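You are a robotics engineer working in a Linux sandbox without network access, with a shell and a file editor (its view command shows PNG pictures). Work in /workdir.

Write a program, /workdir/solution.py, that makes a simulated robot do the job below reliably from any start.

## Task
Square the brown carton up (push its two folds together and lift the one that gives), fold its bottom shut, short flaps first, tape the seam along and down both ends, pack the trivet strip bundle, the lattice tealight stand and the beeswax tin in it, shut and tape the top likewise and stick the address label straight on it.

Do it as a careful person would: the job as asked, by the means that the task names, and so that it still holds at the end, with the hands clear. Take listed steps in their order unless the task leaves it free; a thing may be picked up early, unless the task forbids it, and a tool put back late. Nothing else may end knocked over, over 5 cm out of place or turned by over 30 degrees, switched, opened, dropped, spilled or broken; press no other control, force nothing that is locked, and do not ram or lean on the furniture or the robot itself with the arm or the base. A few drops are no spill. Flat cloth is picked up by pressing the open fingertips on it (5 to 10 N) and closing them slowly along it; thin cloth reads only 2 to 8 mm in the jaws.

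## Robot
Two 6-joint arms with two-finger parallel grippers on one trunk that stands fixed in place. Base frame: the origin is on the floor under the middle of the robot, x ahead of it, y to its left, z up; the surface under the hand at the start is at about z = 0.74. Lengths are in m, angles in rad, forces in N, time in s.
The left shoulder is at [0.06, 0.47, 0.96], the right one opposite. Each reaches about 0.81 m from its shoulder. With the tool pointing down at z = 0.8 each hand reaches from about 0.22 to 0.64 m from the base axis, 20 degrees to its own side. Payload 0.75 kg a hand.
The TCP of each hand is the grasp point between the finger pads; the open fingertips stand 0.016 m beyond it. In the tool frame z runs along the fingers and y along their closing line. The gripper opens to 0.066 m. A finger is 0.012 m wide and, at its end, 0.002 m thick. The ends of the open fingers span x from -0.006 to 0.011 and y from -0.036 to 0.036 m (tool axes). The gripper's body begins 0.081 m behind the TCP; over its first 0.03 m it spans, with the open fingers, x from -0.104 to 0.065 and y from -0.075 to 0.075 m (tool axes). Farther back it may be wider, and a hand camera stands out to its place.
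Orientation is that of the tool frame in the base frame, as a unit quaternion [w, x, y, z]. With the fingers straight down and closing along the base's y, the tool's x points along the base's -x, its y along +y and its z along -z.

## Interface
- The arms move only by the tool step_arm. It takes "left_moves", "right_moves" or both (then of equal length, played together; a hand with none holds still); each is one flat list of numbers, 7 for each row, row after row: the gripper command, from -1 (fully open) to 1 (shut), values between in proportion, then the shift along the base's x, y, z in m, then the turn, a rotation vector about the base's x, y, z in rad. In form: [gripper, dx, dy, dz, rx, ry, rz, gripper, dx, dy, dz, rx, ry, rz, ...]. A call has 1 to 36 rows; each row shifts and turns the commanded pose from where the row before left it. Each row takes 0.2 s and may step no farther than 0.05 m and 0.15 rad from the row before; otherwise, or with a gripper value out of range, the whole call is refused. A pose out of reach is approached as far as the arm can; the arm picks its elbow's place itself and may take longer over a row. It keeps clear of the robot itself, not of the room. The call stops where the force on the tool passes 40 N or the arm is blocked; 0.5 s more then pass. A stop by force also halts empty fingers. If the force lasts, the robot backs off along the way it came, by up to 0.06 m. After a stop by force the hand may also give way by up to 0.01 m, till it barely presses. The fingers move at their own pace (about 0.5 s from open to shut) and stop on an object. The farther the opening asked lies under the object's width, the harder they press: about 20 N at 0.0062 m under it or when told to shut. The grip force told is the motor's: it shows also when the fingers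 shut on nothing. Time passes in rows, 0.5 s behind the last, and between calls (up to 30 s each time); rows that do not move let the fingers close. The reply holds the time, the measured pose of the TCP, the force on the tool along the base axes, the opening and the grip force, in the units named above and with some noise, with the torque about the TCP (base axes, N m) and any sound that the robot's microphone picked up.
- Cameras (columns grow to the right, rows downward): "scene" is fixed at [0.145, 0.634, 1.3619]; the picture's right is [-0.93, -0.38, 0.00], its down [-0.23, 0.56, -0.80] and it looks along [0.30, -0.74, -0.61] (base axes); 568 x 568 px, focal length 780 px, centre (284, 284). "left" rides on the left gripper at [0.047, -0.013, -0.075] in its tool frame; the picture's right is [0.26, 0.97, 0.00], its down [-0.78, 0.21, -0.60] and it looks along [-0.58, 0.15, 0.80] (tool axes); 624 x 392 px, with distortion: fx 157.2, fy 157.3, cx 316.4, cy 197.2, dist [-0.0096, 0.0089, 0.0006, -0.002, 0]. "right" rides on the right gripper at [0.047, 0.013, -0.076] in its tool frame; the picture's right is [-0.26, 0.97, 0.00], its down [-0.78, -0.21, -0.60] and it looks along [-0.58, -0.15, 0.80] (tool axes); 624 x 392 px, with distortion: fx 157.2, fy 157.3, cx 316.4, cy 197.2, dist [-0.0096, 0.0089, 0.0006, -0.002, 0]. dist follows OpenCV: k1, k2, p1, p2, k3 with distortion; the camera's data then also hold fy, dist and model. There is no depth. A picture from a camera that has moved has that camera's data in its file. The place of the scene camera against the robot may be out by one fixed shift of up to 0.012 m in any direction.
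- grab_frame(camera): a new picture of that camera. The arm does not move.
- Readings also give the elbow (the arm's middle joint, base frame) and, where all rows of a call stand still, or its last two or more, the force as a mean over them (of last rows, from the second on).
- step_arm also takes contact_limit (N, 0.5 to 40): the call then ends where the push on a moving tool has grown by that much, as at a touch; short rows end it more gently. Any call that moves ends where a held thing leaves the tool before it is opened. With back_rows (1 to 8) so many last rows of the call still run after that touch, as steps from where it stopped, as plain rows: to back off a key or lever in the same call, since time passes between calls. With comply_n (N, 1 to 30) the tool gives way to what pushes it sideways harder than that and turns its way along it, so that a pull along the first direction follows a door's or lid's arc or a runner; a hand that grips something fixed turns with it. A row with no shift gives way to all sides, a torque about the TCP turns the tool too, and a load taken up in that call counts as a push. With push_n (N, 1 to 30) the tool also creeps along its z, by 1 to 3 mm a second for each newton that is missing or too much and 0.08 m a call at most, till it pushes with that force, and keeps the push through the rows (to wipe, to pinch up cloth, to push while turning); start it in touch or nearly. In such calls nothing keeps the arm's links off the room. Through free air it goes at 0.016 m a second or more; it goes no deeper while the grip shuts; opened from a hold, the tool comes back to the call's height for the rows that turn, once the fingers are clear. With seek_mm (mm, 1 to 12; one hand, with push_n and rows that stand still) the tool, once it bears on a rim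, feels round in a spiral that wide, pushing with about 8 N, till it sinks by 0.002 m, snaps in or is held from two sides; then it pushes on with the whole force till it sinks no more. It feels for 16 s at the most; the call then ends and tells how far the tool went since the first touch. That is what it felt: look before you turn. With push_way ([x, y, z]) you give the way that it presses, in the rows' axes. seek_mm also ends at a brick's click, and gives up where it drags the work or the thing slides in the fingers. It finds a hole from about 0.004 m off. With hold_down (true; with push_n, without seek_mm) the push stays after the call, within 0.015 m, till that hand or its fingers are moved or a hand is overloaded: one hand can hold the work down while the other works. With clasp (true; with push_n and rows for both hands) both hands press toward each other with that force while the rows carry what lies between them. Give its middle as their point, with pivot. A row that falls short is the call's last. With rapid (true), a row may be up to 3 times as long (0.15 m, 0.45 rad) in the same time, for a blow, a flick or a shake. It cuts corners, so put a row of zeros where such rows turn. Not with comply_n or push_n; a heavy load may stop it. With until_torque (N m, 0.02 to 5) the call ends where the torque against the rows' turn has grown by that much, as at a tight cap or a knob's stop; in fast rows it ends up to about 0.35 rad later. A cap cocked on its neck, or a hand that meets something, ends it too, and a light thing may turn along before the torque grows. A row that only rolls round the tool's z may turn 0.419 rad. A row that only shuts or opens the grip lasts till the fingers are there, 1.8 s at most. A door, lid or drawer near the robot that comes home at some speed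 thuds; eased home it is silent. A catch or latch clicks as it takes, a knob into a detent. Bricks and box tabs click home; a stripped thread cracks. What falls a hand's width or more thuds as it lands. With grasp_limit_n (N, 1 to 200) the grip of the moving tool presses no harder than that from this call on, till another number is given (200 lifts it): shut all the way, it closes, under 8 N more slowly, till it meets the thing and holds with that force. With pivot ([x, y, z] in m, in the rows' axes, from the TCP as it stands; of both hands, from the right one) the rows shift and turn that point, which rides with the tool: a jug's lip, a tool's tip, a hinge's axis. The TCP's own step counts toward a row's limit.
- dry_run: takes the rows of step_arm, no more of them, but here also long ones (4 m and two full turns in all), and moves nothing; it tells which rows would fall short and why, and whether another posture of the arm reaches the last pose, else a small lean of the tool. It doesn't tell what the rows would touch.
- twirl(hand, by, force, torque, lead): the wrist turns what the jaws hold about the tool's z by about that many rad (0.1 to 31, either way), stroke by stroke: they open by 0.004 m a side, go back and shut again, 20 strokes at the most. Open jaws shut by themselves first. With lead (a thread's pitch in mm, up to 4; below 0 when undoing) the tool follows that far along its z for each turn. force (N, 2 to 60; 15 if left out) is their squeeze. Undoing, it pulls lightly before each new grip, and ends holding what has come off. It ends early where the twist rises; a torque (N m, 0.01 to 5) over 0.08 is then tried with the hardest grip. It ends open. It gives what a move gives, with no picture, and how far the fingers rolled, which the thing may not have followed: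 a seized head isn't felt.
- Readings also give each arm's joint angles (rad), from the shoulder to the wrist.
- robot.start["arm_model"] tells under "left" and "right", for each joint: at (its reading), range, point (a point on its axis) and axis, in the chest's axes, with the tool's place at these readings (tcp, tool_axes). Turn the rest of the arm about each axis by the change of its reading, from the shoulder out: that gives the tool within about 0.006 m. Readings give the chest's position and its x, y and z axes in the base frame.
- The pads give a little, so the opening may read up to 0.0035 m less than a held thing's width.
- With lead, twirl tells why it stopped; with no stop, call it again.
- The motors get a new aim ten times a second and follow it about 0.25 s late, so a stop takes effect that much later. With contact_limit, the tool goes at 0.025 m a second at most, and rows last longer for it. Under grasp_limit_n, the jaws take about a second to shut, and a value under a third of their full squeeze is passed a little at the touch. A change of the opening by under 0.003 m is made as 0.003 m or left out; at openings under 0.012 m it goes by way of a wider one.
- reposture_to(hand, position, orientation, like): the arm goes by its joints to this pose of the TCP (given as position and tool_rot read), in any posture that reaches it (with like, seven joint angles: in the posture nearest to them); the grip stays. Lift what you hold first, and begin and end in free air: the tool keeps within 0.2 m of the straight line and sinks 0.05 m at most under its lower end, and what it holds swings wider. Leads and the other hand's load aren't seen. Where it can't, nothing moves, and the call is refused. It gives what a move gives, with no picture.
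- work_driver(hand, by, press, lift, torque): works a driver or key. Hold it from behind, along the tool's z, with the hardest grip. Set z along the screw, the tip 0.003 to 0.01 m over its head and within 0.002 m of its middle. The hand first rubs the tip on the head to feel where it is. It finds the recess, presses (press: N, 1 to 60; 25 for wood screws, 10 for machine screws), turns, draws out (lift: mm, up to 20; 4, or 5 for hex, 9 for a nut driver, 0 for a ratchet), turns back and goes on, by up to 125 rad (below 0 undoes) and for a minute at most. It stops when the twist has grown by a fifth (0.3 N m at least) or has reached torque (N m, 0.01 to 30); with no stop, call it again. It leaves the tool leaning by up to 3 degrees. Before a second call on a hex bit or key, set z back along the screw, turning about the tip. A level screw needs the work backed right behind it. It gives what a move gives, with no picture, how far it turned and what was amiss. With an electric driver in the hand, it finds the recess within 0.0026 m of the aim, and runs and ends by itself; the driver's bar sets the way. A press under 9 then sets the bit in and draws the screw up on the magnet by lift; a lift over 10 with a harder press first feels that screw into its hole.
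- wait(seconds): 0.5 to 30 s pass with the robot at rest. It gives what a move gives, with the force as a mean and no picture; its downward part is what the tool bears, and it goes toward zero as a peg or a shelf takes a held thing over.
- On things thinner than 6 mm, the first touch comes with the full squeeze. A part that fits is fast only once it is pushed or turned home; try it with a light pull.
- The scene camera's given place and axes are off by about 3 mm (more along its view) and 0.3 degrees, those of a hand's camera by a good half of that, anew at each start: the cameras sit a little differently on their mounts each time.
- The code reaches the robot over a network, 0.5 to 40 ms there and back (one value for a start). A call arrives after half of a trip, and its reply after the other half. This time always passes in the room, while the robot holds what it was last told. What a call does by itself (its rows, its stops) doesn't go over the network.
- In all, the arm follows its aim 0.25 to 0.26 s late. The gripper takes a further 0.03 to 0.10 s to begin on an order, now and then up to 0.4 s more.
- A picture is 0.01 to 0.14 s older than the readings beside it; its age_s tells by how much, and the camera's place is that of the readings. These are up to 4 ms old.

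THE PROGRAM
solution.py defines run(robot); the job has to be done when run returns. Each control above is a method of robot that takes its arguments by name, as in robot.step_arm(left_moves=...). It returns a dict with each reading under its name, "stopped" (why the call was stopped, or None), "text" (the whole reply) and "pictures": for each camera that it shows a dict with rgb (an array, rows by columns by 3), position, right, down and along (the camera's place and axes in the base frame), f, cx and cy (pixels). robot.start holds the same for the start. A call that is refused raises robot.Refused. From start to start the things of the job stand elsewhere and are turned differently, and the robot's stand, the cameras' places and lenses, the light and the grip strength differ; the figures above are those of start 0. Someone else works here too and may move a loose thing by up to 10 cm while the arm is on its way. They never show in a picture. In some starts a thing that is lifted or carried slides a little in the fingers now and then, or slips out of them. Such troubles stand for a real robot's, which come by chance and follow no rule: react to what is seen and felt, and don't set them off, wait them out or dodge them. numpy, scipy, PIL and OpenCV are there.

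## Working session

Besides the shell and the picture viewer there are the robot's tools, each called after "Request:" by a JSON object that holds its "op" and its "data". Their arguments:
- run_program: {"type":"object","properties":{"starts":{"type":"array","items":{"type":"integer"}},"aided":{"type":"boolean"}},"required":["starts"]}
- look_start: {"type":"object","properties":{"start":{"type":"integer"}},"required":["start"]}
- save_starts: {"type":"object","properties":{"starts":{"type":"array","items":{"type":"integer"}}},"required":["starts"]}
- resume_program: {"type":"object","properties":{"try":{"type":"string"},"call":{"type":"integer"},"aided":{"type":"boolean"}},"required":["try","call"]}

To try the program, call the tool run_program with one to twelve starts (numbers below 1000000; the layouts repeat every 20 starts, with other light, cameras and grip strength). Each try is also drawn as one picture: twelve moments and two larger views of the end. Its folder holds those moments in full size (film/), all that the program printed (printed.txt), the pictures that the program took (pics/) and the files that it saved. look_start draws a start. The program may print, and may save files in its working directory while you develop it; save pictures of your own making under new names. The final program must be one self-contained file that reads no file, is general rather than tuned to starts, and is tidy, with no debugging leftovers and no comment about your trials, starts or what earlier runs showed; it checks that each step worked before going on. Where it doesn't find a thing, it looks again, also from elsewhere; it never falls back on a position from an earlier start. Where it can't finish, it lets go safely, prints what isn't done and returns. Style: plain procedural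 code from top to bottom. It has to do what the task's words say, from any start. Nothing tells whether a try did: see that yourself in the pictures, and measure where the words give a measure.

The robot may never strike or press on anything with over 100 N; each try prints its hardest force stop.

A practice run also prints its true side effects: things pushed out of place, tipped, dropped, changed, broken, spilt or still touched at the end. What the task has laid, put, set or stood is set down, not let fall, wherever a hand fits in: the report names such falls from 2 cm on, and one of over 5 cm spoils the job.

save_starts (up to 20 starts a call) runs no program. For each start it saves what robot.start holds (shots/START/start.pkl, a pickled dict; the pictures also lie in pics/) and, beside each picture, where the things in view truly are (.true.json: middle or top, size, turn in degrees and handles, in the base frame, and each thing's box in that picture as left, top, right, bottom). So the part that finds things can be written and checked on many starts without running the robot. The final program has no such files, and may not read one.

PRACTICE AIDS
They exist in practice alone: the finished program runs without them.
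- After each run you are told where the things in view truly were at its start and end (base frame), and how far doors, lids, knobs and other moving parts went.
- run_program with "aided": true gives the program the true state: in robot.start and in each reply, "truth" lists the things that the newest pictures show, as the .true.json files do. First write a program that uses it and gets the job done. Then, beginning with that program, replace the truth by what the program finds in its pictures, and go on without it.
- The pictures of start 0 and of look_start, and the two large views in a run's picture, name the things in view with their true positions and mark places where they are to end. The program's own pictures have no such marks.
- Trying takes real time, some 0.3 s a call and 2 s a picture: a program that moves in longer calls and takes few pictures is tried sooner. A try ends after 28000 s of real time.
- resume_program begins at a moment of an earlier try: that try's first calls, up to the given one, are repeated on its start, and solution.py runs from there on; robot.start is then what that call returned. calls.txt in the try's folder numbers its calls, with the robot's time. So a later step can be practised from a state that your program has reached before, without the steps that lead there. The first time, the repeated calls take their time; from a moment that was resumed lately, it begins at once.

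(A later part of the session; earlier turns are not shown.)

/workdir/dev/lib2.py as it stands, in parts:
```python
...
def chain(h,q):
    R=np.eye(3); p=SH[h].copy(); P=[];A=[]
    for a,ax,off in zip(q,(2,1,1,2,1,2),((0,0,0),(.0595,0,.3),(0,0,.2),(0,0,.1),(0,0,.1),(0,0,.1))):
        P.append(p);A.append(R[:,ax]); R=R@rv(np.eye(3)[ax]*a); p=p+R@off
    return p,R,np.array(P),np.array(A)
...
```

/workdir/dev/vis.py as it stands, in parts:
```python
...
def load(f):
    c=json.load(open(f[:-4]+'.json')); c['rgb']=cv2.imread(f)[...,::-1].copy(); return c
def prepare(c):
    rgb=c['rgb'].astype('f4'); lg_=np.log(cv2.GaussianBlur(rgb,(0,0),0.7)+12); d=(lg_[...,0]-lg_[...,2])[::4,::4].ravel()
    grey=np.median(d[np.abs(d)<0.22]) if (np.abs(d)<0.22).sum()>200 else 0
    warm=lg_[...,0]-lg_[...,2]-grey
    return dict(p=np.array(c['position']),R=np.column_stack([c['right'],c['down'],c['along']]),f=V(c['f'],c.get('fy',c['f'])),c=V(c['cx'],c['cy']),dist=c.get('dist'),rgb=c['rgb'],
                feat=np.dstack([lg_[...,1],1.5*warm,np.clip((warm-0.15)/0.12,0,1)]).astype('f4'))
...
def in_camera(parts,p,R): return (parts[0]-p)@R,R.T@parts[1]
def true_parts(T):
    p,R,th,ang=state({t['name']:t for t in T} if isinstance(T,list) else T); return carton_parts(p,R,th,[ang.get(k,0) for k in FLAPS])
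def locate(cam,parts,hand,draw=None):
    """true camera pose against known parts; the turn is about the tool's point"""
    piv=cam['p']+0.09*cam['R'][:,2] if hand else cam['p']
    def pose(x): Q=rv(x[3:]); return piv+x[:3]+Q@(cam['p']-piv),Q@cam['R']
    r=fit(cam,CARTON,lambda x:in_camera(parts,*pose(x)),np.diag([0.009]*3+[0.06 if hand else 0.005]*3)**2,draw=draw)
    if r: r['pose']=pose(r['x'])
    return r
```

Request:
{"op": "run_program", "data": {"starts": [2,9,15], "aided": true}}

```text
start 2: the program ran to its end; ended at 251 s after 195 calls; force stops 0; side effects: none; picture: runs/064_start2/film.png
truly, at the start (base frame, m): brown carton middle [0.371, -0.112, 0.742], turned -94.0 degrees; trivet strip bundle middle [0.488, 0.189, 0.749], turned 120.0 degrees; brown carton inside top [0.326, -0.11, 0.813], turned -94.0 degrees; lattice tealight stand middle [0.52, 0.034, 0.76], turned -112.0 degrees; beeswax tin middle [0.327, 0.083, 0.75], turned 36.0 degrees; address label middle [0.62, 0.187, 0.815], turned -103.0 degrees; brown carton left bottom flap middle [0.291, -0.072, 0.748], turned to 0.0 degrees (shut 90.0, open 0.0); brown carton front bottom flap middle [0.285, -0.107, 0.742], turned to 0.0 degrees (shut 90.0, open 0.0); brown carton left wall middle [0.373, -0.077, 0.748], turned to 2.0 degrees (shut 90.0, open 0.0); brown carton back bottom flap middle [0.276, -0.247, 0.751], turned to 0.0 degrees (shut 90.0, open 0.0); brown carton back wall middle [0.362, -0.252, 0.751], turned to 178.0 degrees (shut 90.0, open 0.0); brown carton left top flap middle [0.455, -0.082, 0.748], turned to 0.0 degrees (shut 90.0, open 0.0); brown carton front top flap middle [0.457, -0.118, 0.742], turned to 0.0 degrees (shut 90.0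, open 0.0); label feeder middle [0.645, 0.181, 0.777], turned -103.0 degrees; brown carton back top flap middle [0.448, -0.257, 0.751], turned to 0.0 degrees (shut 90.0, open 0.0); leaflet middle [0.694, -0.167, 0.873], turned -91.0 degrees
truly, at the end (base frame, m): brown carton middle [0.371, -0.112, 0.742], turned -94.0 degrees; trivet strip bundle middle [0.488, 0.189, 0.749], turned 120.0 degrees; brown carton inside top [0.326, -0.11, 0.813], turned -94.0 degrees; lattice tealight stand middle [0.52, 0.034, 0.76], turned -112.0 degrees; beeswax tin middle [0.327, 0.083, 0.75], turned 36.0 degrees; address label middle [0.62, 0.187, 0.815], turned -103.0 degrees; brown carton back bottom flap middle [0.276, -0.247, 0.751], turned to 0.0 degrees (shut 90.0, open 0.0); brown carton front bottom flap middle [0.285, -0.107, 0.742], turned to 0.0 degrees (shut 90.0, open 0.0); brown carton back wall middle [0.362, -0.252, 0.751], turned to 178.0 degrees (shut 90.0, open 0.0); brown carton left bottom flap middle [0.291, -0.072, 0.748], turned to 0.0 degrees (shut 90.0, open 0.0); brown carton left wall middle [0.373, -0.077, 0.748], turned to 2.0 degrees (shut 90.0, open 0.0); brown carton back top flap middle [0.448, -0.257, 0.751], turned to 0.0 degrees (shut 90.0, open 0.0); brown carton front top flap middle [0.457, -0.118, 0.742], turned to 0.0 degrees (shut 90.0, open 0.0); brown carton left top flap middle [0.455, -0.082, 0.748], turned to 0.0 degrees (shut 90.0, open 0.0); red tape gun middle [0.45, -0.525, 0.769], turned 24.0 degrees; leaflet middle [0.694, -0.167, 0.873], turned -91.0 degrees
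truly, parts that move: brown carton left bottom flap turns from 90 (shut) to 0 (open) degrees: 0 at the start, 0 to 0 on the way, 0 at the end; brown carton front bottom flap turns from 90 (shut) to 0 (open) degrees: 0 at the start, 0 to 0 on the way, 0 at the end; brown carton left wall turns from 90 (shut) to 0 (open) degrees: 2 at the start, 2 to 2 on the way, 2 at the end; brown carton back bottom flap turns from 90 (shut) to 0 (open) degrees: 0 at the start, 0 to 0 on the way, 0 at the end; brown carton back wall turns from 90 (shut) to 0 (open) degrees: 178 at the start, 178 to 178 on the way, 178 at the end; brown carton left top flap turns from 90 (shut) to 0 (open) degrees: 0 at the start, 0 to 0 on the way, 0 at the end; brown carton front top flap turns from 90 (shut) to 0 (open) degrees: 0 at the start, 0 to 0 on the way, 0 at the end; brown carton back top flap turns from 90 (shut) to 0 (open) degrees: 0 at the start, 0 to 0 on the way, 0 at the end

start 9: the program ran to its end; ended at 257 s after 197 calls; force stops 0; side effects: none; picture: runs/064_start9/film.png
truly, at the start (base frame, m): brown carton middle [0.385, -0.15, 0.742], turned -90.0 degrees; trivet strip bundle middle [0.339, 0.181, 0.749], turned 65.0 degrees; brown carton inside top [0.34, -0.15, 0.813], turned -90.0 degrees; lattice tealight stand middle [0.52, 0.0, 0.76], turned -12.0 degrees; beeswax tin middle [0.32, 0.062, 0.75], turned -178.0 degrees; address label middle [0.49, 0.15, 0.815], turned -90.0 degrees; brown carton left wall middle [0.385, -0.115, 0.748], turned to 2.0 degrees (shut 90.0, open 0.0); brown carton back wall middle [0.385, -0.29, 0.751], turned to 178.0 degrees (shut 90.0, open 0.0); brown carton left bottom flap middle [0.303, -0.115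, 0.748], turned to 0.0 degrees (shut 90.0, open 0.0); brown carton front bottom flap middle [0.299, -0.15, 0.742], turned to 0.0 degrees (shut 90.0, open 0.0); brown carton back bottom flap middle [0.299, -0.29, 0.751], turned to 0.0 degrees (shut 90.0, open 0.0); brown carton left top flap middle [0.467, -0.115, 0.748], turned to 0.0 degrees (shut 90.0, open 0.0); brown carton front top flap middle [0.471, -0.15, 0.742], turned to 0.0 degrees (shut 90.0, open 0.0); brown carton back top flap middle [0.471, -0.29, 0.751], turned to 0.0 degrees (shut 90.0, open 0.0); brown carton right wall middle [0.385, -0.325, 0.744], turned to 2.0 degrees (shut 90.0, open 0.0); brown carton right bottom flap middle [0.303, -0.325, 0.744], turned to -0.0 degrees (shut 90.0, open 0.0)
truly, at the end (base frame, m): brown carton middle [0.385, -0.15, 0.742], turned -90.0 degrees; trivet strip bundle middle [0.339, 0.181, 0.749], turned 65.0 degrees; brown carton inside top [0.34, -0.15, 0.813], turned -90.0 degrees; lattice tealight stand middle [0.52, 0.0, 0.76], turned -12.0 degrees; beeswax tin middle [0.32, 0.062, 0.75], turned -178.0 degrees; address label middle [0.49, 0.15, 0.815], turned -90.0 degrees; brown carton back wall middle [0.385, -0.29, 0.751], turned to 178.0 degrees (shut 90.0, open 0.0); brown carton left wall middle [0.385, -0.115, 0.748], turned to 2.0 degrees (shut 90.0, open 0.0); brown carton back bottom flap middle [0.299, -0.29, 0.751], turned to 0.0 degrees (shut 90.0, open 0.0); brown carton front bottom flap middle [0.299, -0.15, 0.742], turned to 0.0 degrees (shut 90.0, open 0.0); brown carton left bottom flap middle [0.303, -0.115, 0.748], turned to 0.0 degrees (shut 90.0, open 0.0); brown carton back top flap middle [0.471, -0.29, 0.751], turned to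 0.0 degrees (shut 90.0, open 0.0); brown carton right wall middle [0.385, -0.325, 0.744], turned to 2.0 degrees (shut 90.0, open 0.0); brown carton front top flap middle [0.471, -0.15, 0.742], turned to 0.0 degrees (shut 90.0, open 0.0); brown carton left top flap middle [0.467, -0.115, 0.748], turned to 0.0 degrees (shut 90.0, open 0.0); brown carton right bottom flap middle [0.303, -0.325, 0.744], turned to -0.0 degrees (shut 90.0, open 0.0)
truly, parts that move: brown carton left wall turns from 90 (shut) to 0 (open) degrees: 2 at the start, 2 to 2 on the way, 2 at the end; brown carton back wall turns from 90 (shut) to 0 (open) degrees: 178 at the start, 178 to 178 on the way, 178 at the end; brown carton left bottom flap turns from 90 (shut) to 0 (open) degrees: 0 at the start, 0 to 0 on the way, 0 at the end; brown carton front bottom flap turns from 90 (shut) to 0 (open) degrees: 0 at the start, 0 to 0 on the way, 0 at the end; brown carton back bottom flap turns from 90 (shut) to 0 (open) degrees: 0 at the start, 0 to 0 on the way, 0 at the end; brown carton left top flap turns from 90 (shut) to 0 (open) degrees: 0 at the start, 0 to 0 on the way, 0 at the end; brown carton front top flap turns from 90 (shut) to 0 (open) degrees: 0 at the start, 0 to 0 on the way, 0 at the end; brown carton back top flap turns from 90 (shut) to 0 (open) degrees: 0 at the start, 0 to 0 on the way, 0 at the end

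start 15: the program ran to its end; ended at 256 s after 197 calls; force stops 0; side effects: none; picture: runs/064_start15/film.png
truly, at the start (base frame, m): brown carton middle [0.34, -0.105, 0.742], turned -87.0 degrees; trivet strip bundle middle [0.396, 0.238, 0.749], turned 42.0 degrees; brown carton inside top [0.295, -0.107, 0.813], turned -87.0 degrees; lattice tealight stand middle [0.342, 0.08, 0.76], turned 33.0 degrees; beeswax tin middle [0.599, 0.096, 0.75], turned 4.0 degrees; address label middle [0.54, 0.243, 0.815], turned -106.0 degrees; brown carton left wall middle [0.338, -0.07, 0.748], turned to 2.0 degrees (shut 90.0, open 0.0); brown carton left top flap middle [0.42, -0.066, 0.748], turned to 0.0 degrees (shut 90.0, open 0.0); brown carton left bottom flap middle [0.255, -0.074, 0.748], turned to 0.0 degrees (shut 90.0, open 0.0); brown carton front top flap middle [0.426, -0.101, 0.742], turned to 0.0 degrees (shut 90.0, open 0.0); brown carton front bottom flap middle [0.253, -0.11, 0.742], turned to 0.0 degrees (shut 90.0, open 0.0); brown carton back wall middle [0.347, -0.245, 0.751], turned to 178.0 degrees (shut 90.0, open 0.0); brown carton back top flap middle [0.433, -0.24, 0.751], turned to 0.0 degrees (shut 90.0, open 0.0); brown carton back bottom flap middle [0.261, -0.249, 0.751], turned to 0.0 degrees (shut 90.0, open 0.0); brown carton right wall middle [0.349, -0.28, 0.744], turned to 2.0 degrees (shut 90.0, open 0.0); brown carton right top flap middle [0.431, -0.276, 0.744], turned to -0.0 degrees (shut 90.0, open 0.0)
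truly, at the end (base frame, m): brown carton middle [0.34, -0.105, 0.742], turned -87.0 degrees; trivet strip bundle middle [0.396, 0.238, 0.749], turned 42.0 degrees; brown carton inside top [0.295, -0.107, 0.813], turned -87.0 degrees; lattice tealight stand middle [0.342, 0.08, 0.76], turned 33.0 degrees; beeswax tin middle [0.599, 0.096, 0.75], turned 4.0 degrees; address label middle [0.54, 0.243, 0.815], turned -106.0 degrees; brown carton back wall middle [0.347, -0.245, 0.751], turned to 178.0 degrees (shut 90.0, open 0.0); brown carton right wall middle [0.349, -0.28, 0.744], turned to 2.0 degrees (shut 90.0, open 0.0); brown carton back top flap middle [0.433, -0.24, 0.751], turned to 0.0 degrees (shut 90.0, open 0.0); brown carton back bottom flap middle [0.261, -0.249, 0.751], turned to 0.0 degrees (shut 90.0, open 0.0); brown carton right top flap middle [0.431, -0.276, 0.744], turned to -0.0 degrees (shut 90.0, open 0.0); brown carton right bottom flap middle [0.266, -0.284, 0.744], turned to -0.0 degrees (shut 90.0, open 0.0); brown carton front top flap middle [0.426, -0.101, 0.742], turned to 0.0 degrees (shut 90.0, open 0.0); brown carton front bottom flap middle [0.253, -0.11, 0.742], turned to 0.0 degrees (shut 90.0, open 0.0); brown carton left wall middle [0.338, -0.07, 0.748], turned to 2.0 degrees (shut 90.0, open 0.0); brown carton left top flap middle [0.42, -0.066, 0.748], turned to 0.0 degrees (shut 90.0, open 0.0)
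truly, parts that move: brown carton left wall turns from 90 (shut) to 0 (open) degrees: 2 at the start, 2 to 2 on the way, 2 at the end; brown carton left top flap turns from 90 (shut) to 0 (open) degrees: 0 at the start, 0 to 0 on the way, 0 at the end; brown carton left bottom flap turns from 90 (shut) to 0 (open) degrees: 0 at the start, 0 to 0 on the way, 0 at the end; brown carton front top flap turns from 90 (shut) to 0 (open) degrees: 0 at the start, 0 to 0 on the way, 0 at the end; brown carton front bottom flap turns from 90 (shut) to 0 (open) degrees: 0 at the start, 0 to 0 on the way, 0 at the end; brown carton back wall turns from 90 (shut) to 0 (open) degrees: 178 at the start, 178 to 178 on the way, 178 at the end; brown carton back top flap turns from 90 (shut) to 0 (open) degrees: 0 at the start, 0 to 0 on the way, 0 at the end; brown carton back bottom flap turns from 90 (shut) to 0 (open) degrees: 0 at the start, 0 to 0 on the way, 0 at the end
```

View /workdir/start0/pics/000_scene.png

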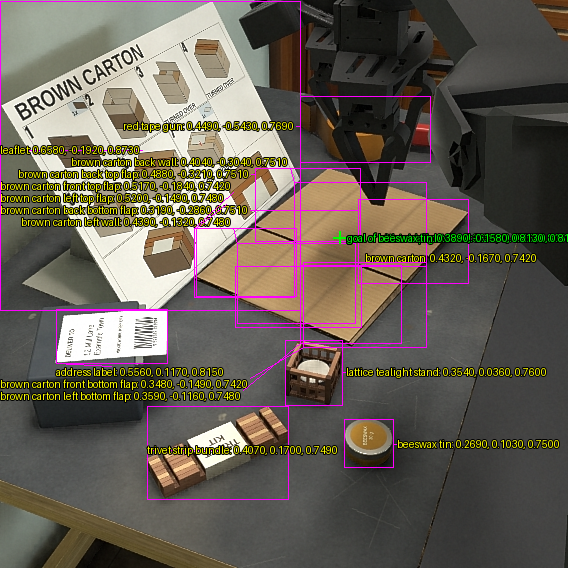

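```bash
cd /workdir; ls runs/064_start2; cat > dev/cal.py <<'E'
import sys; sys.path.insert(0,'/workdir/dev')
from vis import *
out={}
for s in (2,9,15):
    D=pickle.load(open(f'/workdir/runs/064_start{s}/cal.pkl','rb')); T={}
    for d in D: T.update({t['name']:t for t in d['T']})
    parts=true_parts(T); res=[]
    for d in D:
        cam=prepare(d['pic']); best=None
        for k in range(3):
            r=locate(cam,parts,True)
            if r and (best is None or r['score']>best['score']): best=r
        if best is None: continue
        res.append(dict(h=d['h'],q=d['q'],q0=d['q0'],dq=d['dq'],pose=d['pose'],cam=(cam['p'],cam['R']),**best))
        print(s,d['h'][0],d['q'].round(1),(best['x'][:3]*1000).round(0),np.degrees(best['x'][3:]).round(1),'%.0f %.2f'%(best['score'],best['share']))
    out[s]=res
pickle.dump(out,open('/tmp/cal.pkl','wb'))
E
python3 dev/cal.py | head -70
```

```text
cal.pkl
calls.txt
film
film.png
log.pkl
pics
printed.txt
solution.py
states.pklTraceback (most recent call last):
  File "/workdir/dev/cal.py", line 14, in <module>
    res.append(dict(h=d['h'],q=d['q'],q0=d['q0'],dq=d['dq'],pose=d['pose'],cam=(cam['p'],cam['R']),**best))
               ~~~~^^^^^^^^^^^^^^^^^^^^^^^^^^^^^^^^^^^^^^^^^^^^^^^^^^^^^^^^^^^^^^^^^^^^^^^^^^^^^^^^^^^^^^^
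TypeError: dict() got multiple values for keyword argument 'pose'
```

```bash
cd /workdir; sed -i "s/pose=d\['pose'\]/tcp=d['pose']/" dev/cal.py; python3 dev/cal.py | head -66
```

```text
2 l [-0.9  0.3  1.9 -0.7  0.6  0.8] [ 4.  1. -3.] [-1.4 -0.4 -3.1] 190 0.74
2 l [-0.7  0.5  1.5  2.3 -1.  -2.2] [11. -0.  1.] [-3.  -3.8 -0.6] 181 0.71
2 l [-1.5  0.3  2.  -1.9 -0.8  2.3] [ 6.  2. -6.] [ 1.4  0.9 -2.4] 172 0.63
2 l [-0.7  0.5  1.7  2.  -0.8  1.4] [8. 1. 4.] [-1.7 -5.6 -0.1] 179 0.72
2 l [-1.2  0.5  1.3  0.3  0.8 -1.7] [ 6. 11. -6.] [ 1.2  0.6 -2.9] 132 0.68
2 l [-0.8  0.3  2.3  0.8 -0.5  1.9] [11.  6. -5.] [ 1.7 -3.4  0.1] 188 0.74
2 l [-0.6  0.7  1.3 -0.7  1.  -2.8] [ 1.  3. -0.] [-2.7 -0.5 -2.8] 163 0.69
2 l [-1.3  0.5  1.5  0.5  0.8  2.3] [13. 11. -0.] [ 2.1  1.8 -2. ] 147 0.65
2 l [-0.7  0.8  0.8 -0.5  1.4  1.4] [-3.  7.  2.] [-2.3 -0.4 -3.6] 181 0.70
2 l [-0.6  0.5  1.6 -1.   0.9  0.4] [2. 2. 2.] [-2.4 -1.5 -2.4] 162 0.65
2 l [-1.3  0.4  1.6 -2.5 -0.7 -1. ] [12. -0.  1.] [-0.6  1.3 -3.3] 199 0.72
2 l [-1.1  0.7  0.8  0.   1.3  2.8] [-9. 12. -6.] [ 0.2 -1.5 -3.8] 154 0.72
2 l [-0.5  0.4  1.5  2.5 -1.2 -1. ] [ 7. -1.  1.] [-3.3 -3.7 -1.4] 184 0.70
2 l [-1.4  0.5  1.5  0.6  0.9 -0.7] [ 7.  5. -2.] [ 2.9  1.4 -0.6] 153 0.52
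2 l [-0.4  0.6  1.7 -1.2  1.2  1.2] [1. 1. 6.] [-3.3 -3.4 -1.5] 173 0.72
2 l [-0.9  0.5  1.5  2.6 -0.8  0.9] [ 3. -1.  1.] [-2.9 -5.3 -1.7] 167 0.72
2 l [-0.7  0.2  2.1  1.8 -0.6  1.2] [ 8.  1. -2.] [-0.7 -5.5 -0.2] 197 0.74
2 l [-1.2  0.5  1.4  0.1  0.7 -1.3] [ 6. 11. -3.] [ 0.3  0.8 -2.8] 175 0.67
2 l [-1.3  0.6  1.4 -2.6 -0.8 -1.1] [11. -8.  8.] [ 0.5  1.4 -3.5] 127 0.63
2 l [-1.3  0.8  0.9  0.3  1.3  0.6] [ 3.  2. -6.] [ 2.1  1.  -2.8] 153 0.63
2 l [-1.4  0.8  1.2  0.6  0.8 -0.6] [ 9.  3. -6.] [ 2.8 -0.4 -1.4] 139 0.67
2 l [-1.1  0.5  1.1  0.   1.3  2. ] [13. -1.  8.] [ 2.1  2.9 -4.5] 166 0.67
2 l [-0.4  0.3  1.9 -1.1  1.   2.6] [-0. -1.  4.] [-2.5 -2.5 -1.8] 177 0.69
2 l [-0.8  0.5  1.3 -0.6  1.   1.1] [9. 2. 0.] [-1.7  1.4 -3. ] 172 0.72
2 l [-1.4  0.5  1.3  0.6  1.1  1.6] [ 9. 13. -7.] [ 2.3  1.  -2.2] 207 0.73
2 l [-0.7  0.3  2.  -1.1  0.6 -1.8] [ 2.  2. -1.] [-1.7 -1.7 -2.7] 196 0.78
2 l [-1.3  0.5  1.2  0.4  1.3  0.7] [ 8. 12. -7.] [ 1.6  2.  -3. ] 201 0.73
2 l [-1.  -0.   2.  -0.4  0.5  1.7] [ 5.  4. -6.] [ 0.  -0.5 -3.4] 176 0.68
2 l [-1.3  0.5  1.4 -2.7 -1.  -2.3] [12.  1. -0.] [-1.8  1.5 -3.6] 172 0.67
2 l [-0.8  0.7  1.2 -0.6  1.   0.4] [-3.  2.  2.] [-1.6 -1.6 -3.4] 139 0.65
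2 l [-1.   0.6  1.3 -0.3  1.  -0.1] [ 1.  3. -5.] [-1.1  0.4 -3.5] 147 0.50
2 r [ 1.   0.3  1.7 -0.1  1.1  0.7] [-5. -3. -9.] [ 1.2  0.7 -3. ] 172 0.63
2 r [-0.3  0.1  2.3  0.9  1.2  2.3] [-0.  0.  4.] [ 2.  -1.8 -3.3] 159 0.62
2 r [ 0.7  0.7  1.1  0.2  1.7 -2.7] [ 3. -6.  3.] [ 2.8  1.6 -2.4] 106 0.60
2 r [ 0.8 -0.2  1.9  0.   1.3  1.1] [-2. -4. -8.] [ 3.   1.9 -2.3] 178 0.74
2 r [ 1.   0.4  1.1 -0.2  1.8 -2.3] [-15.   8.  -7.] [ 0.2 -0.  -1.7] 178 0.71
2 r [ 0.9  0.6  0.9 -0.   1.8 -2.3] [ 8.  5. -1.] [ 0.7  3.4 -1.6] 125 0.46
2 r [0.6 0.4 1.1 0.  1.8 0.2] [-14.  -2.  -3.] [ 2.4 -0.3 -1.8] 139 0.60
2 r [0.7 0.6 0.9 0.  1.8 2.5] [-12.  -4.   0.] [ 2.2 -0.2 -1.5] 174 0.67
2 r [ 0.6 -0.5  2.6  0.4  0.5  1.7] [ 5. -6. -7.] [ 4.   2.5 -3.2] 157 0.69
2 r [ 0.   0.1  2.2  0.9  0.8 -1.2] [ 3. -5.  3.] [ 2.8  0.6 -3.3] 95 0.59
2 r [ 1.   0.4  1.6  2.7 -1.4 -0.1] [-6. -5. -8.] [ 1.5  0.8 -3. ] 110 0.58
2 r [ 0.8  0.4  1.5 -0.1  1.1 -1.9] [-8. -4.  1.] [ 1.8 -0.2 -2.7] 110 0.55
2 r [ 0.8  0.1  1.6 -0.   1.4 -0.7] [-14.   8.  -9.] [ 1.3  0.2 -2.4] 142 0.78
2 r [ 0.8  0.2  1.4 -0.   1.4 -1.2] [-12.   5.  -7.] [ 1.4  0.4 -2.1] 126 0.77
2 r [ 0.9  0.3  1.2 -0.1  1.8 -2. ] [-16.   8.  -6.] [ 0.5 -0.1 -1.7] 170 0.75
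2 r [ 1.3  0.6  1.3 -0.5  1.8  1.4] [ 3.  0. -9.] [-0.4  2.5 -2.8] 143 0.54
2 r [ 0.4 -0.3  2.1 -2.8 -1.3  1.1] [-6. -2. -6.] [ 3.6  0.3 -2.3] 142 0.72
2 r [ 0.8  0.3  1.3 -0.   1.6  2.3] [-13.  -1.  -6.] [ 1.8 -0.  -2. ] 157 0.76
2 r [ 1.4 -0.   2.2 -0.8  1.  -1.2] [ 8. -4. -1.] [ 0.3  4.1 -3.4] 153 0.65
2 r [ 0.5  0.3  1.5  0.2  1.4 -2.6] [-4. -5. -6.] [ 3.9  1.  -2.1] 170 0.74
2 r [ 1.4  0.4  1.7 -0.7  1.4  2.1] [ 3. -2. -5.] [ 0.4  2.6 -3.1] 137 0.59
2 r [ 1.3  0.   2.2 -0.8  1.1 -2.8] [  0. -10. -10.] [ 0.6  1.6 -3.6] 139 0.69
2 r [ 0.9 -0.3  1.9 -0.   1.2  1.2] [ 5. -9. -2.] [ 3.2  3.7 -2.2] 178 0.69
2 r [ 1.2 -0.2  2.5 -0.9  0.9 -0.7] [ 7. -3. -2.] [ 0.6  4.1 -3.8] 160 0.62
2 r [ 1.2  0.2  1.8 -0.4  1.2  0.2] [ -2.  -1. -12.] [ 1.1  1.5 -2.8] 163 0.69
2 r [ 1.   0.2  2.1 -0.5  0.9 -1.9] [-7.  0. -7.] [ 0.5 -0.2 -3.9] 104 0.46
2 r [ 0.8  0.2  1.7 -0.1  1.3  0.4] [ 9.  7. -1.] [ 0.7  4.3 -2.8] 133 0.52
2 r [ 0.8  0.   1.5 -0.   1.5  0.4] [-10.   0. -10.] [ 2.   0.5 -2.1] 174 0.67
2 r [ 0.9  0.1  1.9 -0.   1.2  1.5] [ -6.  -2. -11.] [ 1.2  0.5 -3. ] 150 0.58
2 r [ 0.3  0.1  1.9 -2.7 -1.1  0.1] [-3.  4.  1.] [ 2.3 -0.3 -2.6] 139 0.62
2 r [-0.3  0.2  1.9 -2.6 -1.5 -0.3] [-3.  3.  5.] [ 2.  -2.1 -2.8] 162 0.67
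2 r [ 1.1 -0.   2.2 -0.4  0.9 -2.1] [7. 0. 0.] [ 0.4  4.1 -3.4] 87 0.46
9 l [-1.1  0.8  1.1  0.2  0.6 -1.2] [-3. -2. -1.] [0.7 1.4 3.3] 78 0.66
9 l [-1.4  0.7  1.2  0.5  1.1  1.2] [10.  5. -2.] [-1.2  1.4  2.9] 189 0.62
9 l [-0.6  0.6  1.5  2.1 -1.   1.7] [-4. -2. -4.] [ 0.9 -0.4  2.6] 164 0.72
```

```bash
cd /workdir; cat > dev/cal2.py <<'E'
import sys; sys.path.insert(0,'/workdir/dev')
from vis import *
D=pickle.load(open('/tmp/cal.pkl','rb'))
def grav(h,q):
    p,R,P,A=chain(h,q); t=np.zeros(6)
    ms=[(2,0.5*(P[1]+P[2])+0*p,0.8),(3,P[2]+0.5*(P[3]-P[2]),0.32),(4,P[3]+0.5*(P[4]-P[3]),0.41),(5,P[4]+.04*R[:,2],0.12),(6,p-0.12*R[:,2]+R@V(-0.0,0,0),0.55)]
    for k,c,m in ms:
        for j in range(k): t[j]+=A[j]@np.cross(c-P[j],-9.81*m*Z)
    t[5]=A[5]@np.cross(R[:,0]*0.01,-9.81*.55*Z)
    return t
def cols(d,use):
    h=d['h']; q=d['q']; p,R,P,A=chain(h,q); piv=d['cam'][0]+0.09*d['cam'][1][:,2]
    J=np.vstack([np.cross(A,piv-P).T,A.T]); t=grav(h,q); per={}; glob_={}
    for j in range(6):
        per['o%d'%j]=(J[:,j],0.04)
        if 'sag' in use and j: (per if 'psag' in use else glob_)['k%d'%j]=(J[:,j]*t[j],[0,.01,.02,.1,.1,.3][j])
        if 'sgn' in use and j: (per if 'psgn' in use else glob_)['s%d'%j]=(J[:,j]*np.tanh(t[j]/0.02),0.02)
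        if 'dir' in use: (per if 'pdir' in use else glob_)['d%d'%j]=(J[:,j]*np.sign(d['dq'][j]),0.02)
        if 'lin' in use: per['l%d'%j]=(J[:,j]*(q[j]-V(0,.4,1.5,0,0,0)[j]),0.02)
        if 'sin' in use: per['sn%d'%j]=(J[:,j]*np.sin(q[j]),0.02); per['cs%d'%j]=(J[:,j]*np.cos(q[j]),0.02)
    if 'cam' in use:
        for j in range(3):
            per['cp%d'%j]=(np.r_[R[:,j],O],0.002); per['cr%d'%j]=(np.r_[np.cross(R[:,j],piv-d['cam'][0]),R[:,j]],0.005)
    if 'base' in use:
        for j in range(3):
            e=np.eye(3)[j]; per['bp%d'%j]=(np.r_[e,O],0.005); per['br%d'%j]=(np.r_[np.cross(e,piv-SH[h]),e],0.01)
    return per,glob_
def solve(use,show=False):
    idx={}; rows=[]; prior={}
    for s,res in D.items():
        for d in res:
            if d['share']<0.58 or d['score']<100: continue
            per,g=cols(d,use); c={**{(s,d['h'],k):v for k,v in per.items()},**{('all','',k):v for k,v in g.items()}}
            for k,v in c.items(): idx.setdefault(k,len(idx)); prior[k]=v[1]
            rows.append((c,d,s))
    A=np.zeros((len(rows),6,len(idx)))
    for i,(c,d,s) in enumerate(rows):
        for k,v in c.items(): A[i,:,idx[k]]=v[0]
    y=np.array([d['x'] for _,d,_ in rows]); W=np.array([np.linalg.inv(np.linalg.inv(d['info']+1e-3*np.eye(6))+np.diag([.001]*3+[.003]*3)**2) for _,d,_ in rows]); w=np.ones(len(rows))
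    for it in range(15):
        H=np.einsum('n,nia,nij,njb->ab',w,A,W,A,optimize=True)+np.diag([prior[k]**-2 for k in idx]); x=np.linalg.solve(H,np.einsum('n,nia,nij,nj->a',w,A,W,y,optimize=True))
        r=y-A@x; m=np.einsum('ni,nij,nj->n',r,W,r); w=1/(1+m/max(np.median(m),6))**1.5
    print(use,len(rows),'chi %.1f'%np.median(m),'med|r| mm',(np.median(np.abs(r[:,:3]),0)*1000).round(1),'deg',np.degrees(np.median(np.abs(r[:,3:]),0)).round(2))
    if show:
        sd=np.sqrt(np.diag(np.linalg.inv(H)))
        for g in dict.fromkeys(k[:2] for k in idx): print(g,' '.join('%s=%.3f'%(k[2],x[i]) for k,i in idx.items() if k[:2]==g))
    return r,rows,m
if __name__=='__main__':
  for use in ([],['cam'],['cam','sag'],['cam','sgn'],['cam','dir'],['cam','sag','sgn'],['cam','sag','sgn','dir'],['cam','sag','sgn','dir','base'],['cam','sag','sgn','dir','lin'],['cam','sag','sgn','dir','sin'],['cam','sag','sgn','dir','psag','psgn','pdir']): solve(use)
  solve(['cam','sag','sgn','dir'],True)
E
python3 dev/cal2.py
```

```text
[] 163 chi 16.1 med|r| mm [6.1 2.4 3.3] deg [0.54 1.31 0.14]
['cam'] 163 chi 11.7 med|r| mm [5.4 2.  2.9] deg [0.45 1.24 0.15]
['cam', 'sag'] 163 chi 11.5 med|r| mm [5.3 2.  2.9] deg [0.46 1.14 0.16]
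['cam', 'sgn'] 163 chi 11.4 med|r| mm [5.3 1.9 2.9] deg [0.48 1.19 0.14]
['cam', 'dir'] 163 chi 11.8 med|r| mm [5.4 2.  2.9] deg [0.45 1.23 0.15]
['cam', 'sag', 'sgn'] 163 chi 11.4 med|r| mm [5.3 2.  2.9] deg [0.46 1.13 0.17]
['cam', 'sag', 'sgn', 'dir'] 163 chi 11.4 med|r| mm [5.4 2.  2.9] deg [0.46 1.14 0.17]
['cam', 'sag', 'sgn', 'dir', 'base'] 163 chi 7.8 med|r| mm [4.5 1.7 2.3] deg [0.28 0.97 0.17]
['cam', 'sag', 'sgn', 'dir', 'lin'] 163 chi 10.5 med|r| mm [4.8 2.1 2.7] deg [0.45 1.05 0.16]
['cam', 'sag', 'sgn', 'dir', 'sin'] 163 chi 9.7 med|r| mm [4.8 2.1 2.7] deg [0.46 1.06 0.16]
['cam', 'sag', 'sgn', 'dir', 'psag', 'psgn', 'pdir'] 163 chi 10.2 med|r| mm [5.2 1.9 3. ] deg [0.43 1.17 0.17]
['cam', 'sag', 'sgn', 'dir'] 163 chi 11.4 med|r| mm [5.4 2.  2.9] deg [0.46 1.14 0.17]
(2, 'left') o0=0.017 o1=0.001 o2=-0.004 o3=-0.031 o4=0.029 o5=0.082 cp0=0.000 cr0=-0.002 cp1=-0.000 cr1=-0.002 cp2=0.003 cr2=0.001
('all', '') d0=-0.000 k1=-0.001 s1=-0.001 d1=-0.000 k2=0.001 s2=-0.001 d2=-0.000 k3=0.018 s3=-0.001 d3=-0.000 k4=-0.005 s4=0.000 d4=0.000 k5=0.155 s5=-0.006 d5=-0.000
(2, 'right') o0=-0.019 o1=0.000 o2=0.000 o3=0.049 o4=0.002 o5=0.013 cp0=-0.002 cr0=-0.001 cp1=-0.000 cr1=0.001 cp2=0.005 cr2=0.000
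(9, 'left') o0=0.004 o1=0.004 o2=0.001 o3=0.005 o4=0.014 o5=-0.051 cp0=-0.001 cr0=-0.001 cp1=0.001 cr1=0.004 cp2=0.006 cr2=-0.001
(9, 'right') o0=-0.001 o1=-0.005 o2=0.004 o3=0.017 o4=-0.013 o5=-0.066 cp0=-0.002 cr0=-0.005 cp1=0.001 cr1=0.004 cp2=0.001 cr2=-0.001
(15, 'left') o0=-0.006 o1=-0.006 o2=0.001 o3=-0.009 o4=-0.021 o5=-0.038 cp0=-0.001 cr0=0.001 cp1=0.001 cr1=-0.004 cp2=0.003 cr2=-0.001
(15, 'right') o0=0.012 o1=0.001 o2=-0.006 o3=-0.035 o4=0.024 o5=0.050 cp0=-0.002 cr0=-0.004 cp1=-0.001 cr1=-0.000 cp2=0.005 cr2=0.001
```

```bash
cd /workdir; cat > dev/cal3.py <<'E'
import sys; sys.path.insert(0,'/workdir/dev')
from cal2 import *
import cal2
raw={s:pickle.load(open(f'/workdir/runs/064_start{s}/cal.pkl','rb')) for s in D}; PT={}
for s in D:
    T={}
    for d in raw[s]: T.update({t['name']:t for t in d['T']})
    PT[s]=true_parts(T)
    for d in D[s]: d['img']=prepare([e for e in raw[s] if np.allclose(e['q'],d['q'])][0]['pic'])
ims=[]
for it in range(3):
    for s in D:
        for d in D[s]: d['share']=max(d['share'],0.59); d['score']=max(d['score'],101)
    r,rows,m=solve(['cam','sag','sgn','dir'])
    for ri,(c,d,s) in zip(r,rows):
        x0=d['x']-ri; cam=d['img']; piv=cam['p']+0.09*cam['R'][:,2]
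        def pose(x): x=x+x0; Q=rv(x[3:]); return piv+x[:3]+Q@(cam['p']-piv),Q@cam['R']
        cov=np.diag([0.002]*3+[0.008]*3)**2
        im=cv2.resize(cam['rgb'],None,fx=2,fy=2)
        f=fit(cam,CARTON,lambda x:in_camera(PT[s],*pose(x)),cov,draw=im)
        if it==2 and len(ims)<6 and np.random.rand()<0.1: ims.append(im)
        d['old']=d.get('old',d['score']); d['new']=f['score']
        d['x']=x0+np.linalg.solve(f['info']+1e-3*np.linalg.inv(cov),(f['info']+np.linalg.inv(cov))@f['x']); d['info']=f['info']
    print('score old %.1f new %.1f'%(np.mean([d['old'] for _,d,_ in rows]),np.mean([d['new'] for _,d,_ in rows])))
for s in D:
    for d in D[s]: d.pop('img')
pickle.dump(D,open('/tmp/cal3.pkl','wb'))
for use in ([],['cam'],['cam','sag'],['cam','sgn'],['cam','dir'],['cam','sag','sgn','dir','base'],['cam','sag','sgn','dir','lin'],['cam','sag','sgn','dir','sin'],['cam','sag','sgn','dir','psag','psgn','pdir']): solve(use)
solve(['cam','sag','sgn','dir'],True)
cv2.imwrite('/tmp/m.png',np.vstack([np.hstack([i[:600,200:1050] for i in ims[k:k+2]]) for k in (0,2)])[...,::-1])
E
python3 dev/cal3.py
```

```text
['cam', 'sag', 'sgn', 'dir'] 191 chi 12.3 med|r| mm [5.5 2.2 3. ] deg [0.45 1.19 0.17]
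score old 154.2 new 146.8
['cam', 'sag', 'sgn', 'dir'] 191 chi 6.0 med|r| mm [3.  1.7 1.8] deg [0.33 0.58 0.14]
score old 154.2 new 146.6
['cam', 'sag', 'sgn', 'dir'] 191 chi 5.8 med|r| mm [2.7 1.7 1.8] deg [0.34 0.55 0.13]
score old 154.2 new 146.6
[] 191 chi 10.7 med|r| mm [3.  2.3 2. ] deg [0.51 0.64 0.15]
['cam'] 191 chi 6.1 med|r| mm [2.7 1.7 1.8] deg [0.34 0.53 0.12]
['cam', 'sag'] 191 chi 6.0 med|r| mm [2.7 1.8 1.8] deg [0.33 0.52 0.13]
['cam', 'sgn'] 191 chi 6.1 med|r| mm [2.6 1.8 1.8] deg [0.34 0.5  0.13]
['cam', 'dir'] 191 chi 6.2 med|r| mm [2.7 1.8 1.7] deg [0.33 0.53 0.12]
['cam', 'sag', 'sgn', 'dir', 'base'] 191 chi 3.8 med|r| mm [2.5 1.4 1.3] deg [0.24 0.47 0.12]
['cam', 'sag', 'sgn', 'dir', 'lin'] 191 chi 5.4 med|r| mm [2.3 1.6 1.6] deg [0.34 0.45 0.13]
['cam', 'sag', 'sgn', 'dir', 'sin'] 191 chi 5.3 med|r| mm [2.2 1.5 1.6] deg [0.33 0.43 0.12]
['cam', 'sag', 'sgn', 'dir', 'psag', 'psgn', 'pdir'] 191 chi 5.1 med|r| mm [2.6 1.6 1.7] deg [0.33 0.49 0.13]
['cam', 'sag', 'sgn', 'dir'] 191 chi 6.0 med|r| mm [2.7 1.7 1.7] deg [0.33 0.52 0.13]
(2, 'left') o0=0.017 o1=0.002 o2=-0.006 o3=-0.031 o4=0.029 o5=0.084 cp0=0.001 cr0=-0.003 cp1=-0.001 cr1=-0.002 cp2=0.003 cr2=0.001
('all', '') d0=-0.000 k1=-0.001 s1=0.002 d1=0.000 k2=0.002 s2=-0.005 d2=0.000 k3=0.013 s3=-0.001 d3=-0.000 k4=-0.003 s4=-0.000 d4=0.000 k5=0.004 s5=-0.002 d5=-0.000
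(2, 'right') o0=-0.020 o1=-0.000 o2=0.000 o3=0.049 o4=0.003 o5=0.012 cp0=-0.002 cr0=-0.004 cp1=-0.001 cr1=0.001 cp2=0.005 cr2=0.000
(9, 'left') o0=0.003 o1=0.005 o2=-0.002 o3=0.007 o4=0.015 o5=-0.054 cp0=-0.002 cr0=-0.001 cp1=0.000 cr1=0.006 cp2=0.005 cr2=-0.001
(9, 'right') o0=-0.002 o1=-0.003 o2=0.002 o3=0.017 o4=-0.011 o5=-0.068 cp0=-0.001 cr0=-0.004 cp1=0.001 cr1=0.003 cp2=0.001 cr2=-0.001
(15, 'left') o0=-0.007 o1=-0.002 o2=-0.002 o3=-0.009 o4=-0.020 o5=-0.037 cp0=-0.001 cr0=0.004 cp1=0.002 cr1=-0.003 cp2=0.002 cr2=-0.001
(15, 'right') o0=0.010 o1=0.005 o2=-0.012 o3=-0.035 o4=0.029 o5=0.048 cp0=-0.000 cr0=-0.004 cp1=-0.000 cr1=-0.003 cp2=0.004 cr2=0.001
```

View /tmp/m.png

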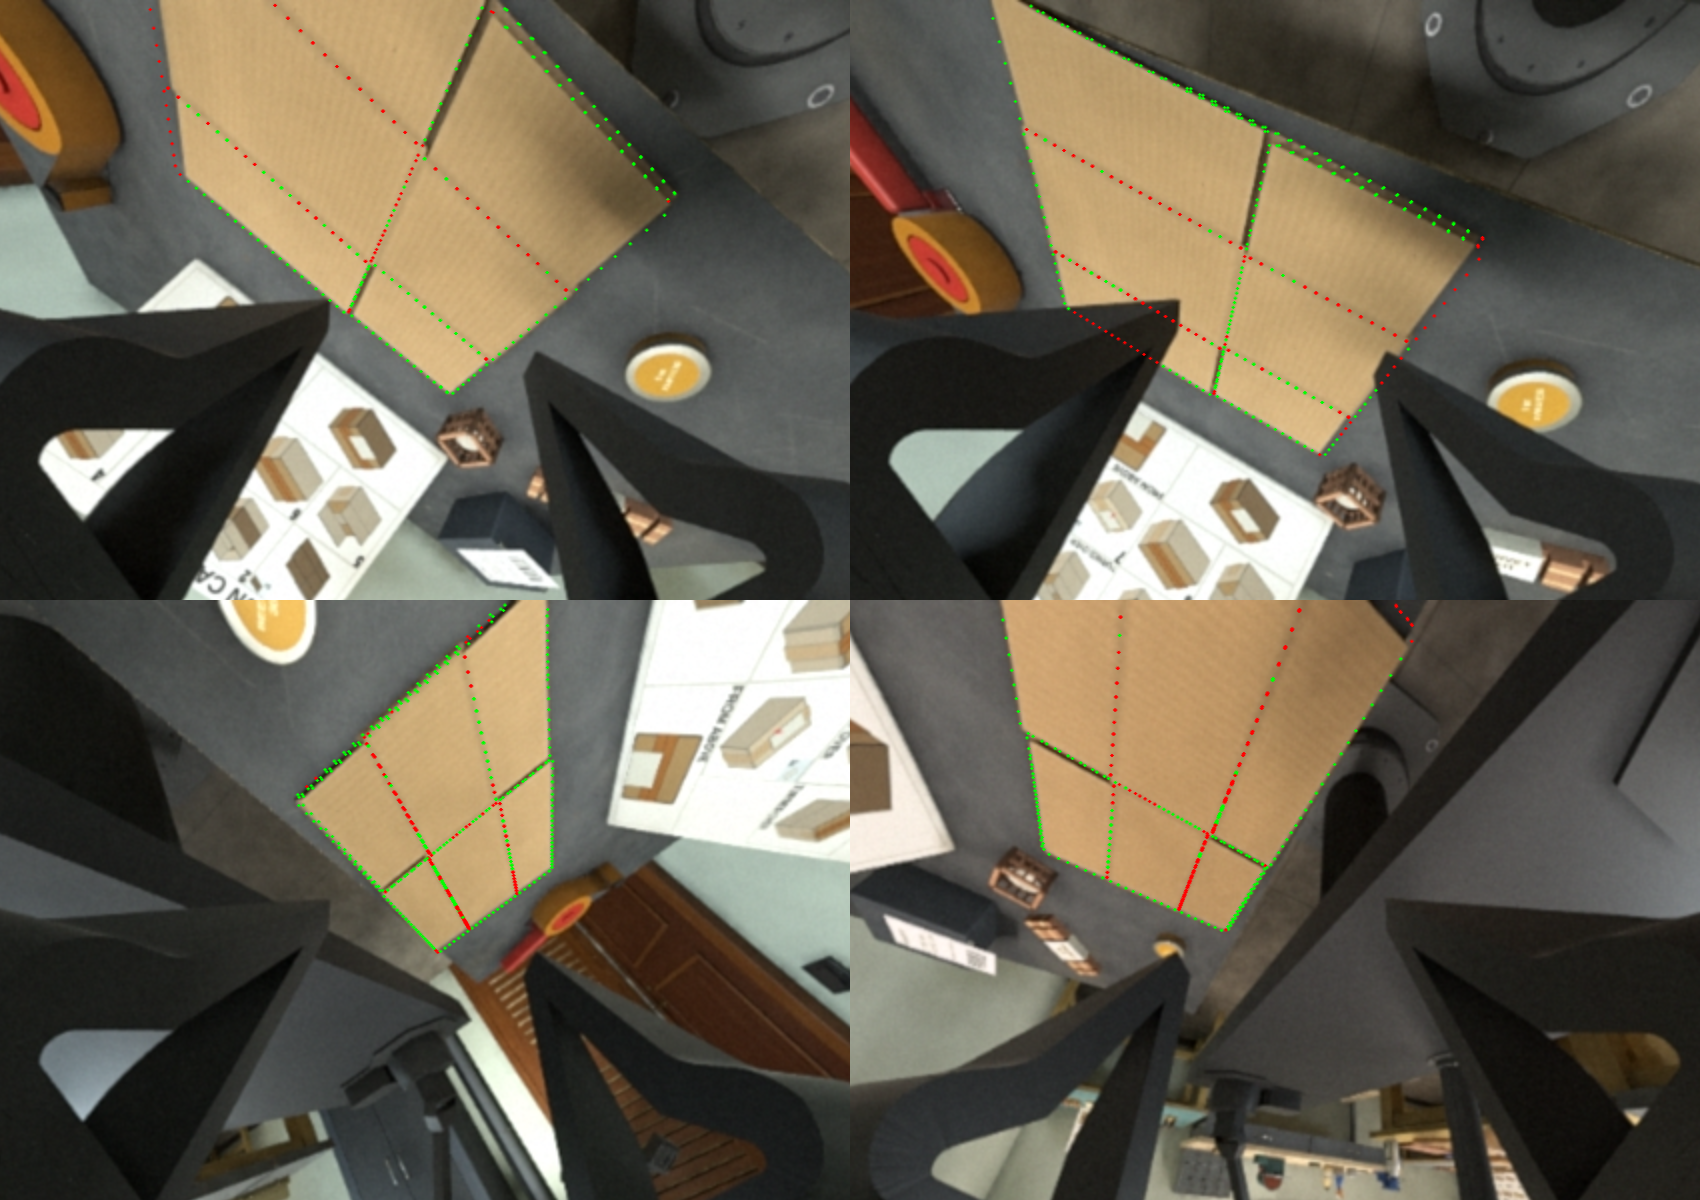

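```bash
cd /workdir; python3 - <<'E'
import json,glob
for s in (2,9):
  T={}
  for f in glob.glob(f'shots/{s}/**/*.true.json',recursive=True):
    d=json.load(open(f)); d=d if isinstance(d,list) else d.get('things',d)
    for t in d: T[t['name']]=t
  for k,t in sorted(T.items()): print({a:b for a,b in t.items() if a not in('box',)})
  break
E
```

```text
{'name': 'address label', 'centre': [0.62, 0.187, 0.815], 'size': [0.076, 0.114, 0.0], 'yaw': -103.0, 'tilt': 0, 'foot_top_z': [0.814, 0.816]}
{'name': 'beeswax tin', 'centre': [0.327, 0.083, 0.75], 'size': [0.05, 0.05, 0.02], 'yaw': 36.0, 'tilt': 0, 'foot_top_z': [0.74, 0.76]}
{'name': 'brown carton', 'centre': [0.371, -0.112, 0.742], 'size': [0.21, 0.101, 0.004], 'yaw': -94.0, 'tilt': 0, 'foot_top_z': [0.74, 0.743]}
{'name': 'brown carton back bottom flap', 'centre': [0.276, -0.247, 0.751], 'handles': [[0.247, -0.279, 0.751]], 'moves': 'turns', 'axis': [-0.06, -1.0, 0.0], 'pivot': [0.312, -0.249, 0.751], 'now': 0.0, 'shut_open': [90.0, 0.0]}
{'name': 'brown carton back top flap', 'centre': [0.448, -0.257, 0.751], 'handles': [[0.476, -0.259, 0.751]], 'moves': 'turns', 'axis': [0.06, 1.0, 0.0], 'pivot': [0.413, -0.255, 0.751], 'now': 0.0, 'shut_open': [90.0, 0.0]}
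{'name': 'brown carton back wall', 'centre': [0.362, -0.252, 0.751], 'moves': 'turns', 'axis': [-1.0, 0.06, 0.0], 'pivot': [0.356, -0.357, 0.749], 'now': 178.0, 'shut_open': [90.0, 0.0]}
{'name': 'brown carton front bottom flap', 'centre': [0.285, -0.107, 0.742], 'handles': [[0.259, -0.071, 0.742]], 'moves': 'turns', 'axis': [0.06, 1.0, 0.0], 'pivot': [0.32, -0.109, 0.742], 'now': 0.0, 'shut_open': [90.0, 0.0]}
{'name': 'brown carton front top flap', 'centre': [0.457, -0.118, 0.742], 'handles': [[0.484, -0.119, 0.742]], 'moves': 'turns', 'axis': [-0.06, -1.0, 0.0], 'pivot': [0.421, -0.115, 0.742], 'now': 0.0, 'shut_open': [90.0, 0.0]}
{'name': 'brown carton inside', 'top': [0.326, -0.11, 0.813], 'size': [0.198, 0.128], 'yaw': -94.0}
{'name': 'brown carton left bottom flap', 'centre': [0.291, -0.072, 0.748], 'handles': [[0.262, -0.093, 0.749]], 'moves': 'turns', 'axis': [-0.06, -1.0, 0.03], 'pivot': [0.326, -0.074, 0.748], 'now': 0.0, 'shut_open': [90.0, 0.0]}
{'name': 'brown carton left top flap', 'centre': [0.455, -0.082, 0.748], 'handles': [[0.482, -0.084, 0.748]], 'moves': 'turns', 'axis': [0.06, 1.0, -0.03], 'pivot': [0.42, -0.08, 0.748], 'now': 0.0, 'shut_open': [90.0, 0.0]}
{'name': 'brown carton left wall', 'centre': [0.373, -0.077, 0.748], 'moves': 'turns', 'axis': [-1.0, 0.06, 0.0], 'pivot': [0.369, -0.147, 0.749], 'now': 2.0, 'shut_open': [90.0, 0.0]}
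{'name': 'label feeder', 'centre': [0.645, 0.181, 0.777], 'size': [0.12, 0.118, 0.075], 'yaw': -103.0, 'tilt': 0, 'foot_top_z': [0.74, 0.815]}
{'name': 'lattice tealight stand', 'centre': [0.52, 0.034, 0.76], 'size': [0.052, 0.052, 0.04], 'yaw': -112.0, 'tilt': 0, 'foot_top_z': [0.74, 0.78]}
{'name': 'leaflet', 'centre': [0.694, -0.167, 0.873], 'size': [0.42, 0.193, 0.265], 'yaw': -91.0, 'tilt': 0, 'foot_top_z': [0.74, 1.005]}
{'name': 'trivet strip bundle', 'centre': [0.488, 0.189, 0.749], 'size': [0.14, 0.042, 0.019], 'yaw': 120.0, 'tilt': 0, 'foot_top_z': [0.74, 0.759]}
```

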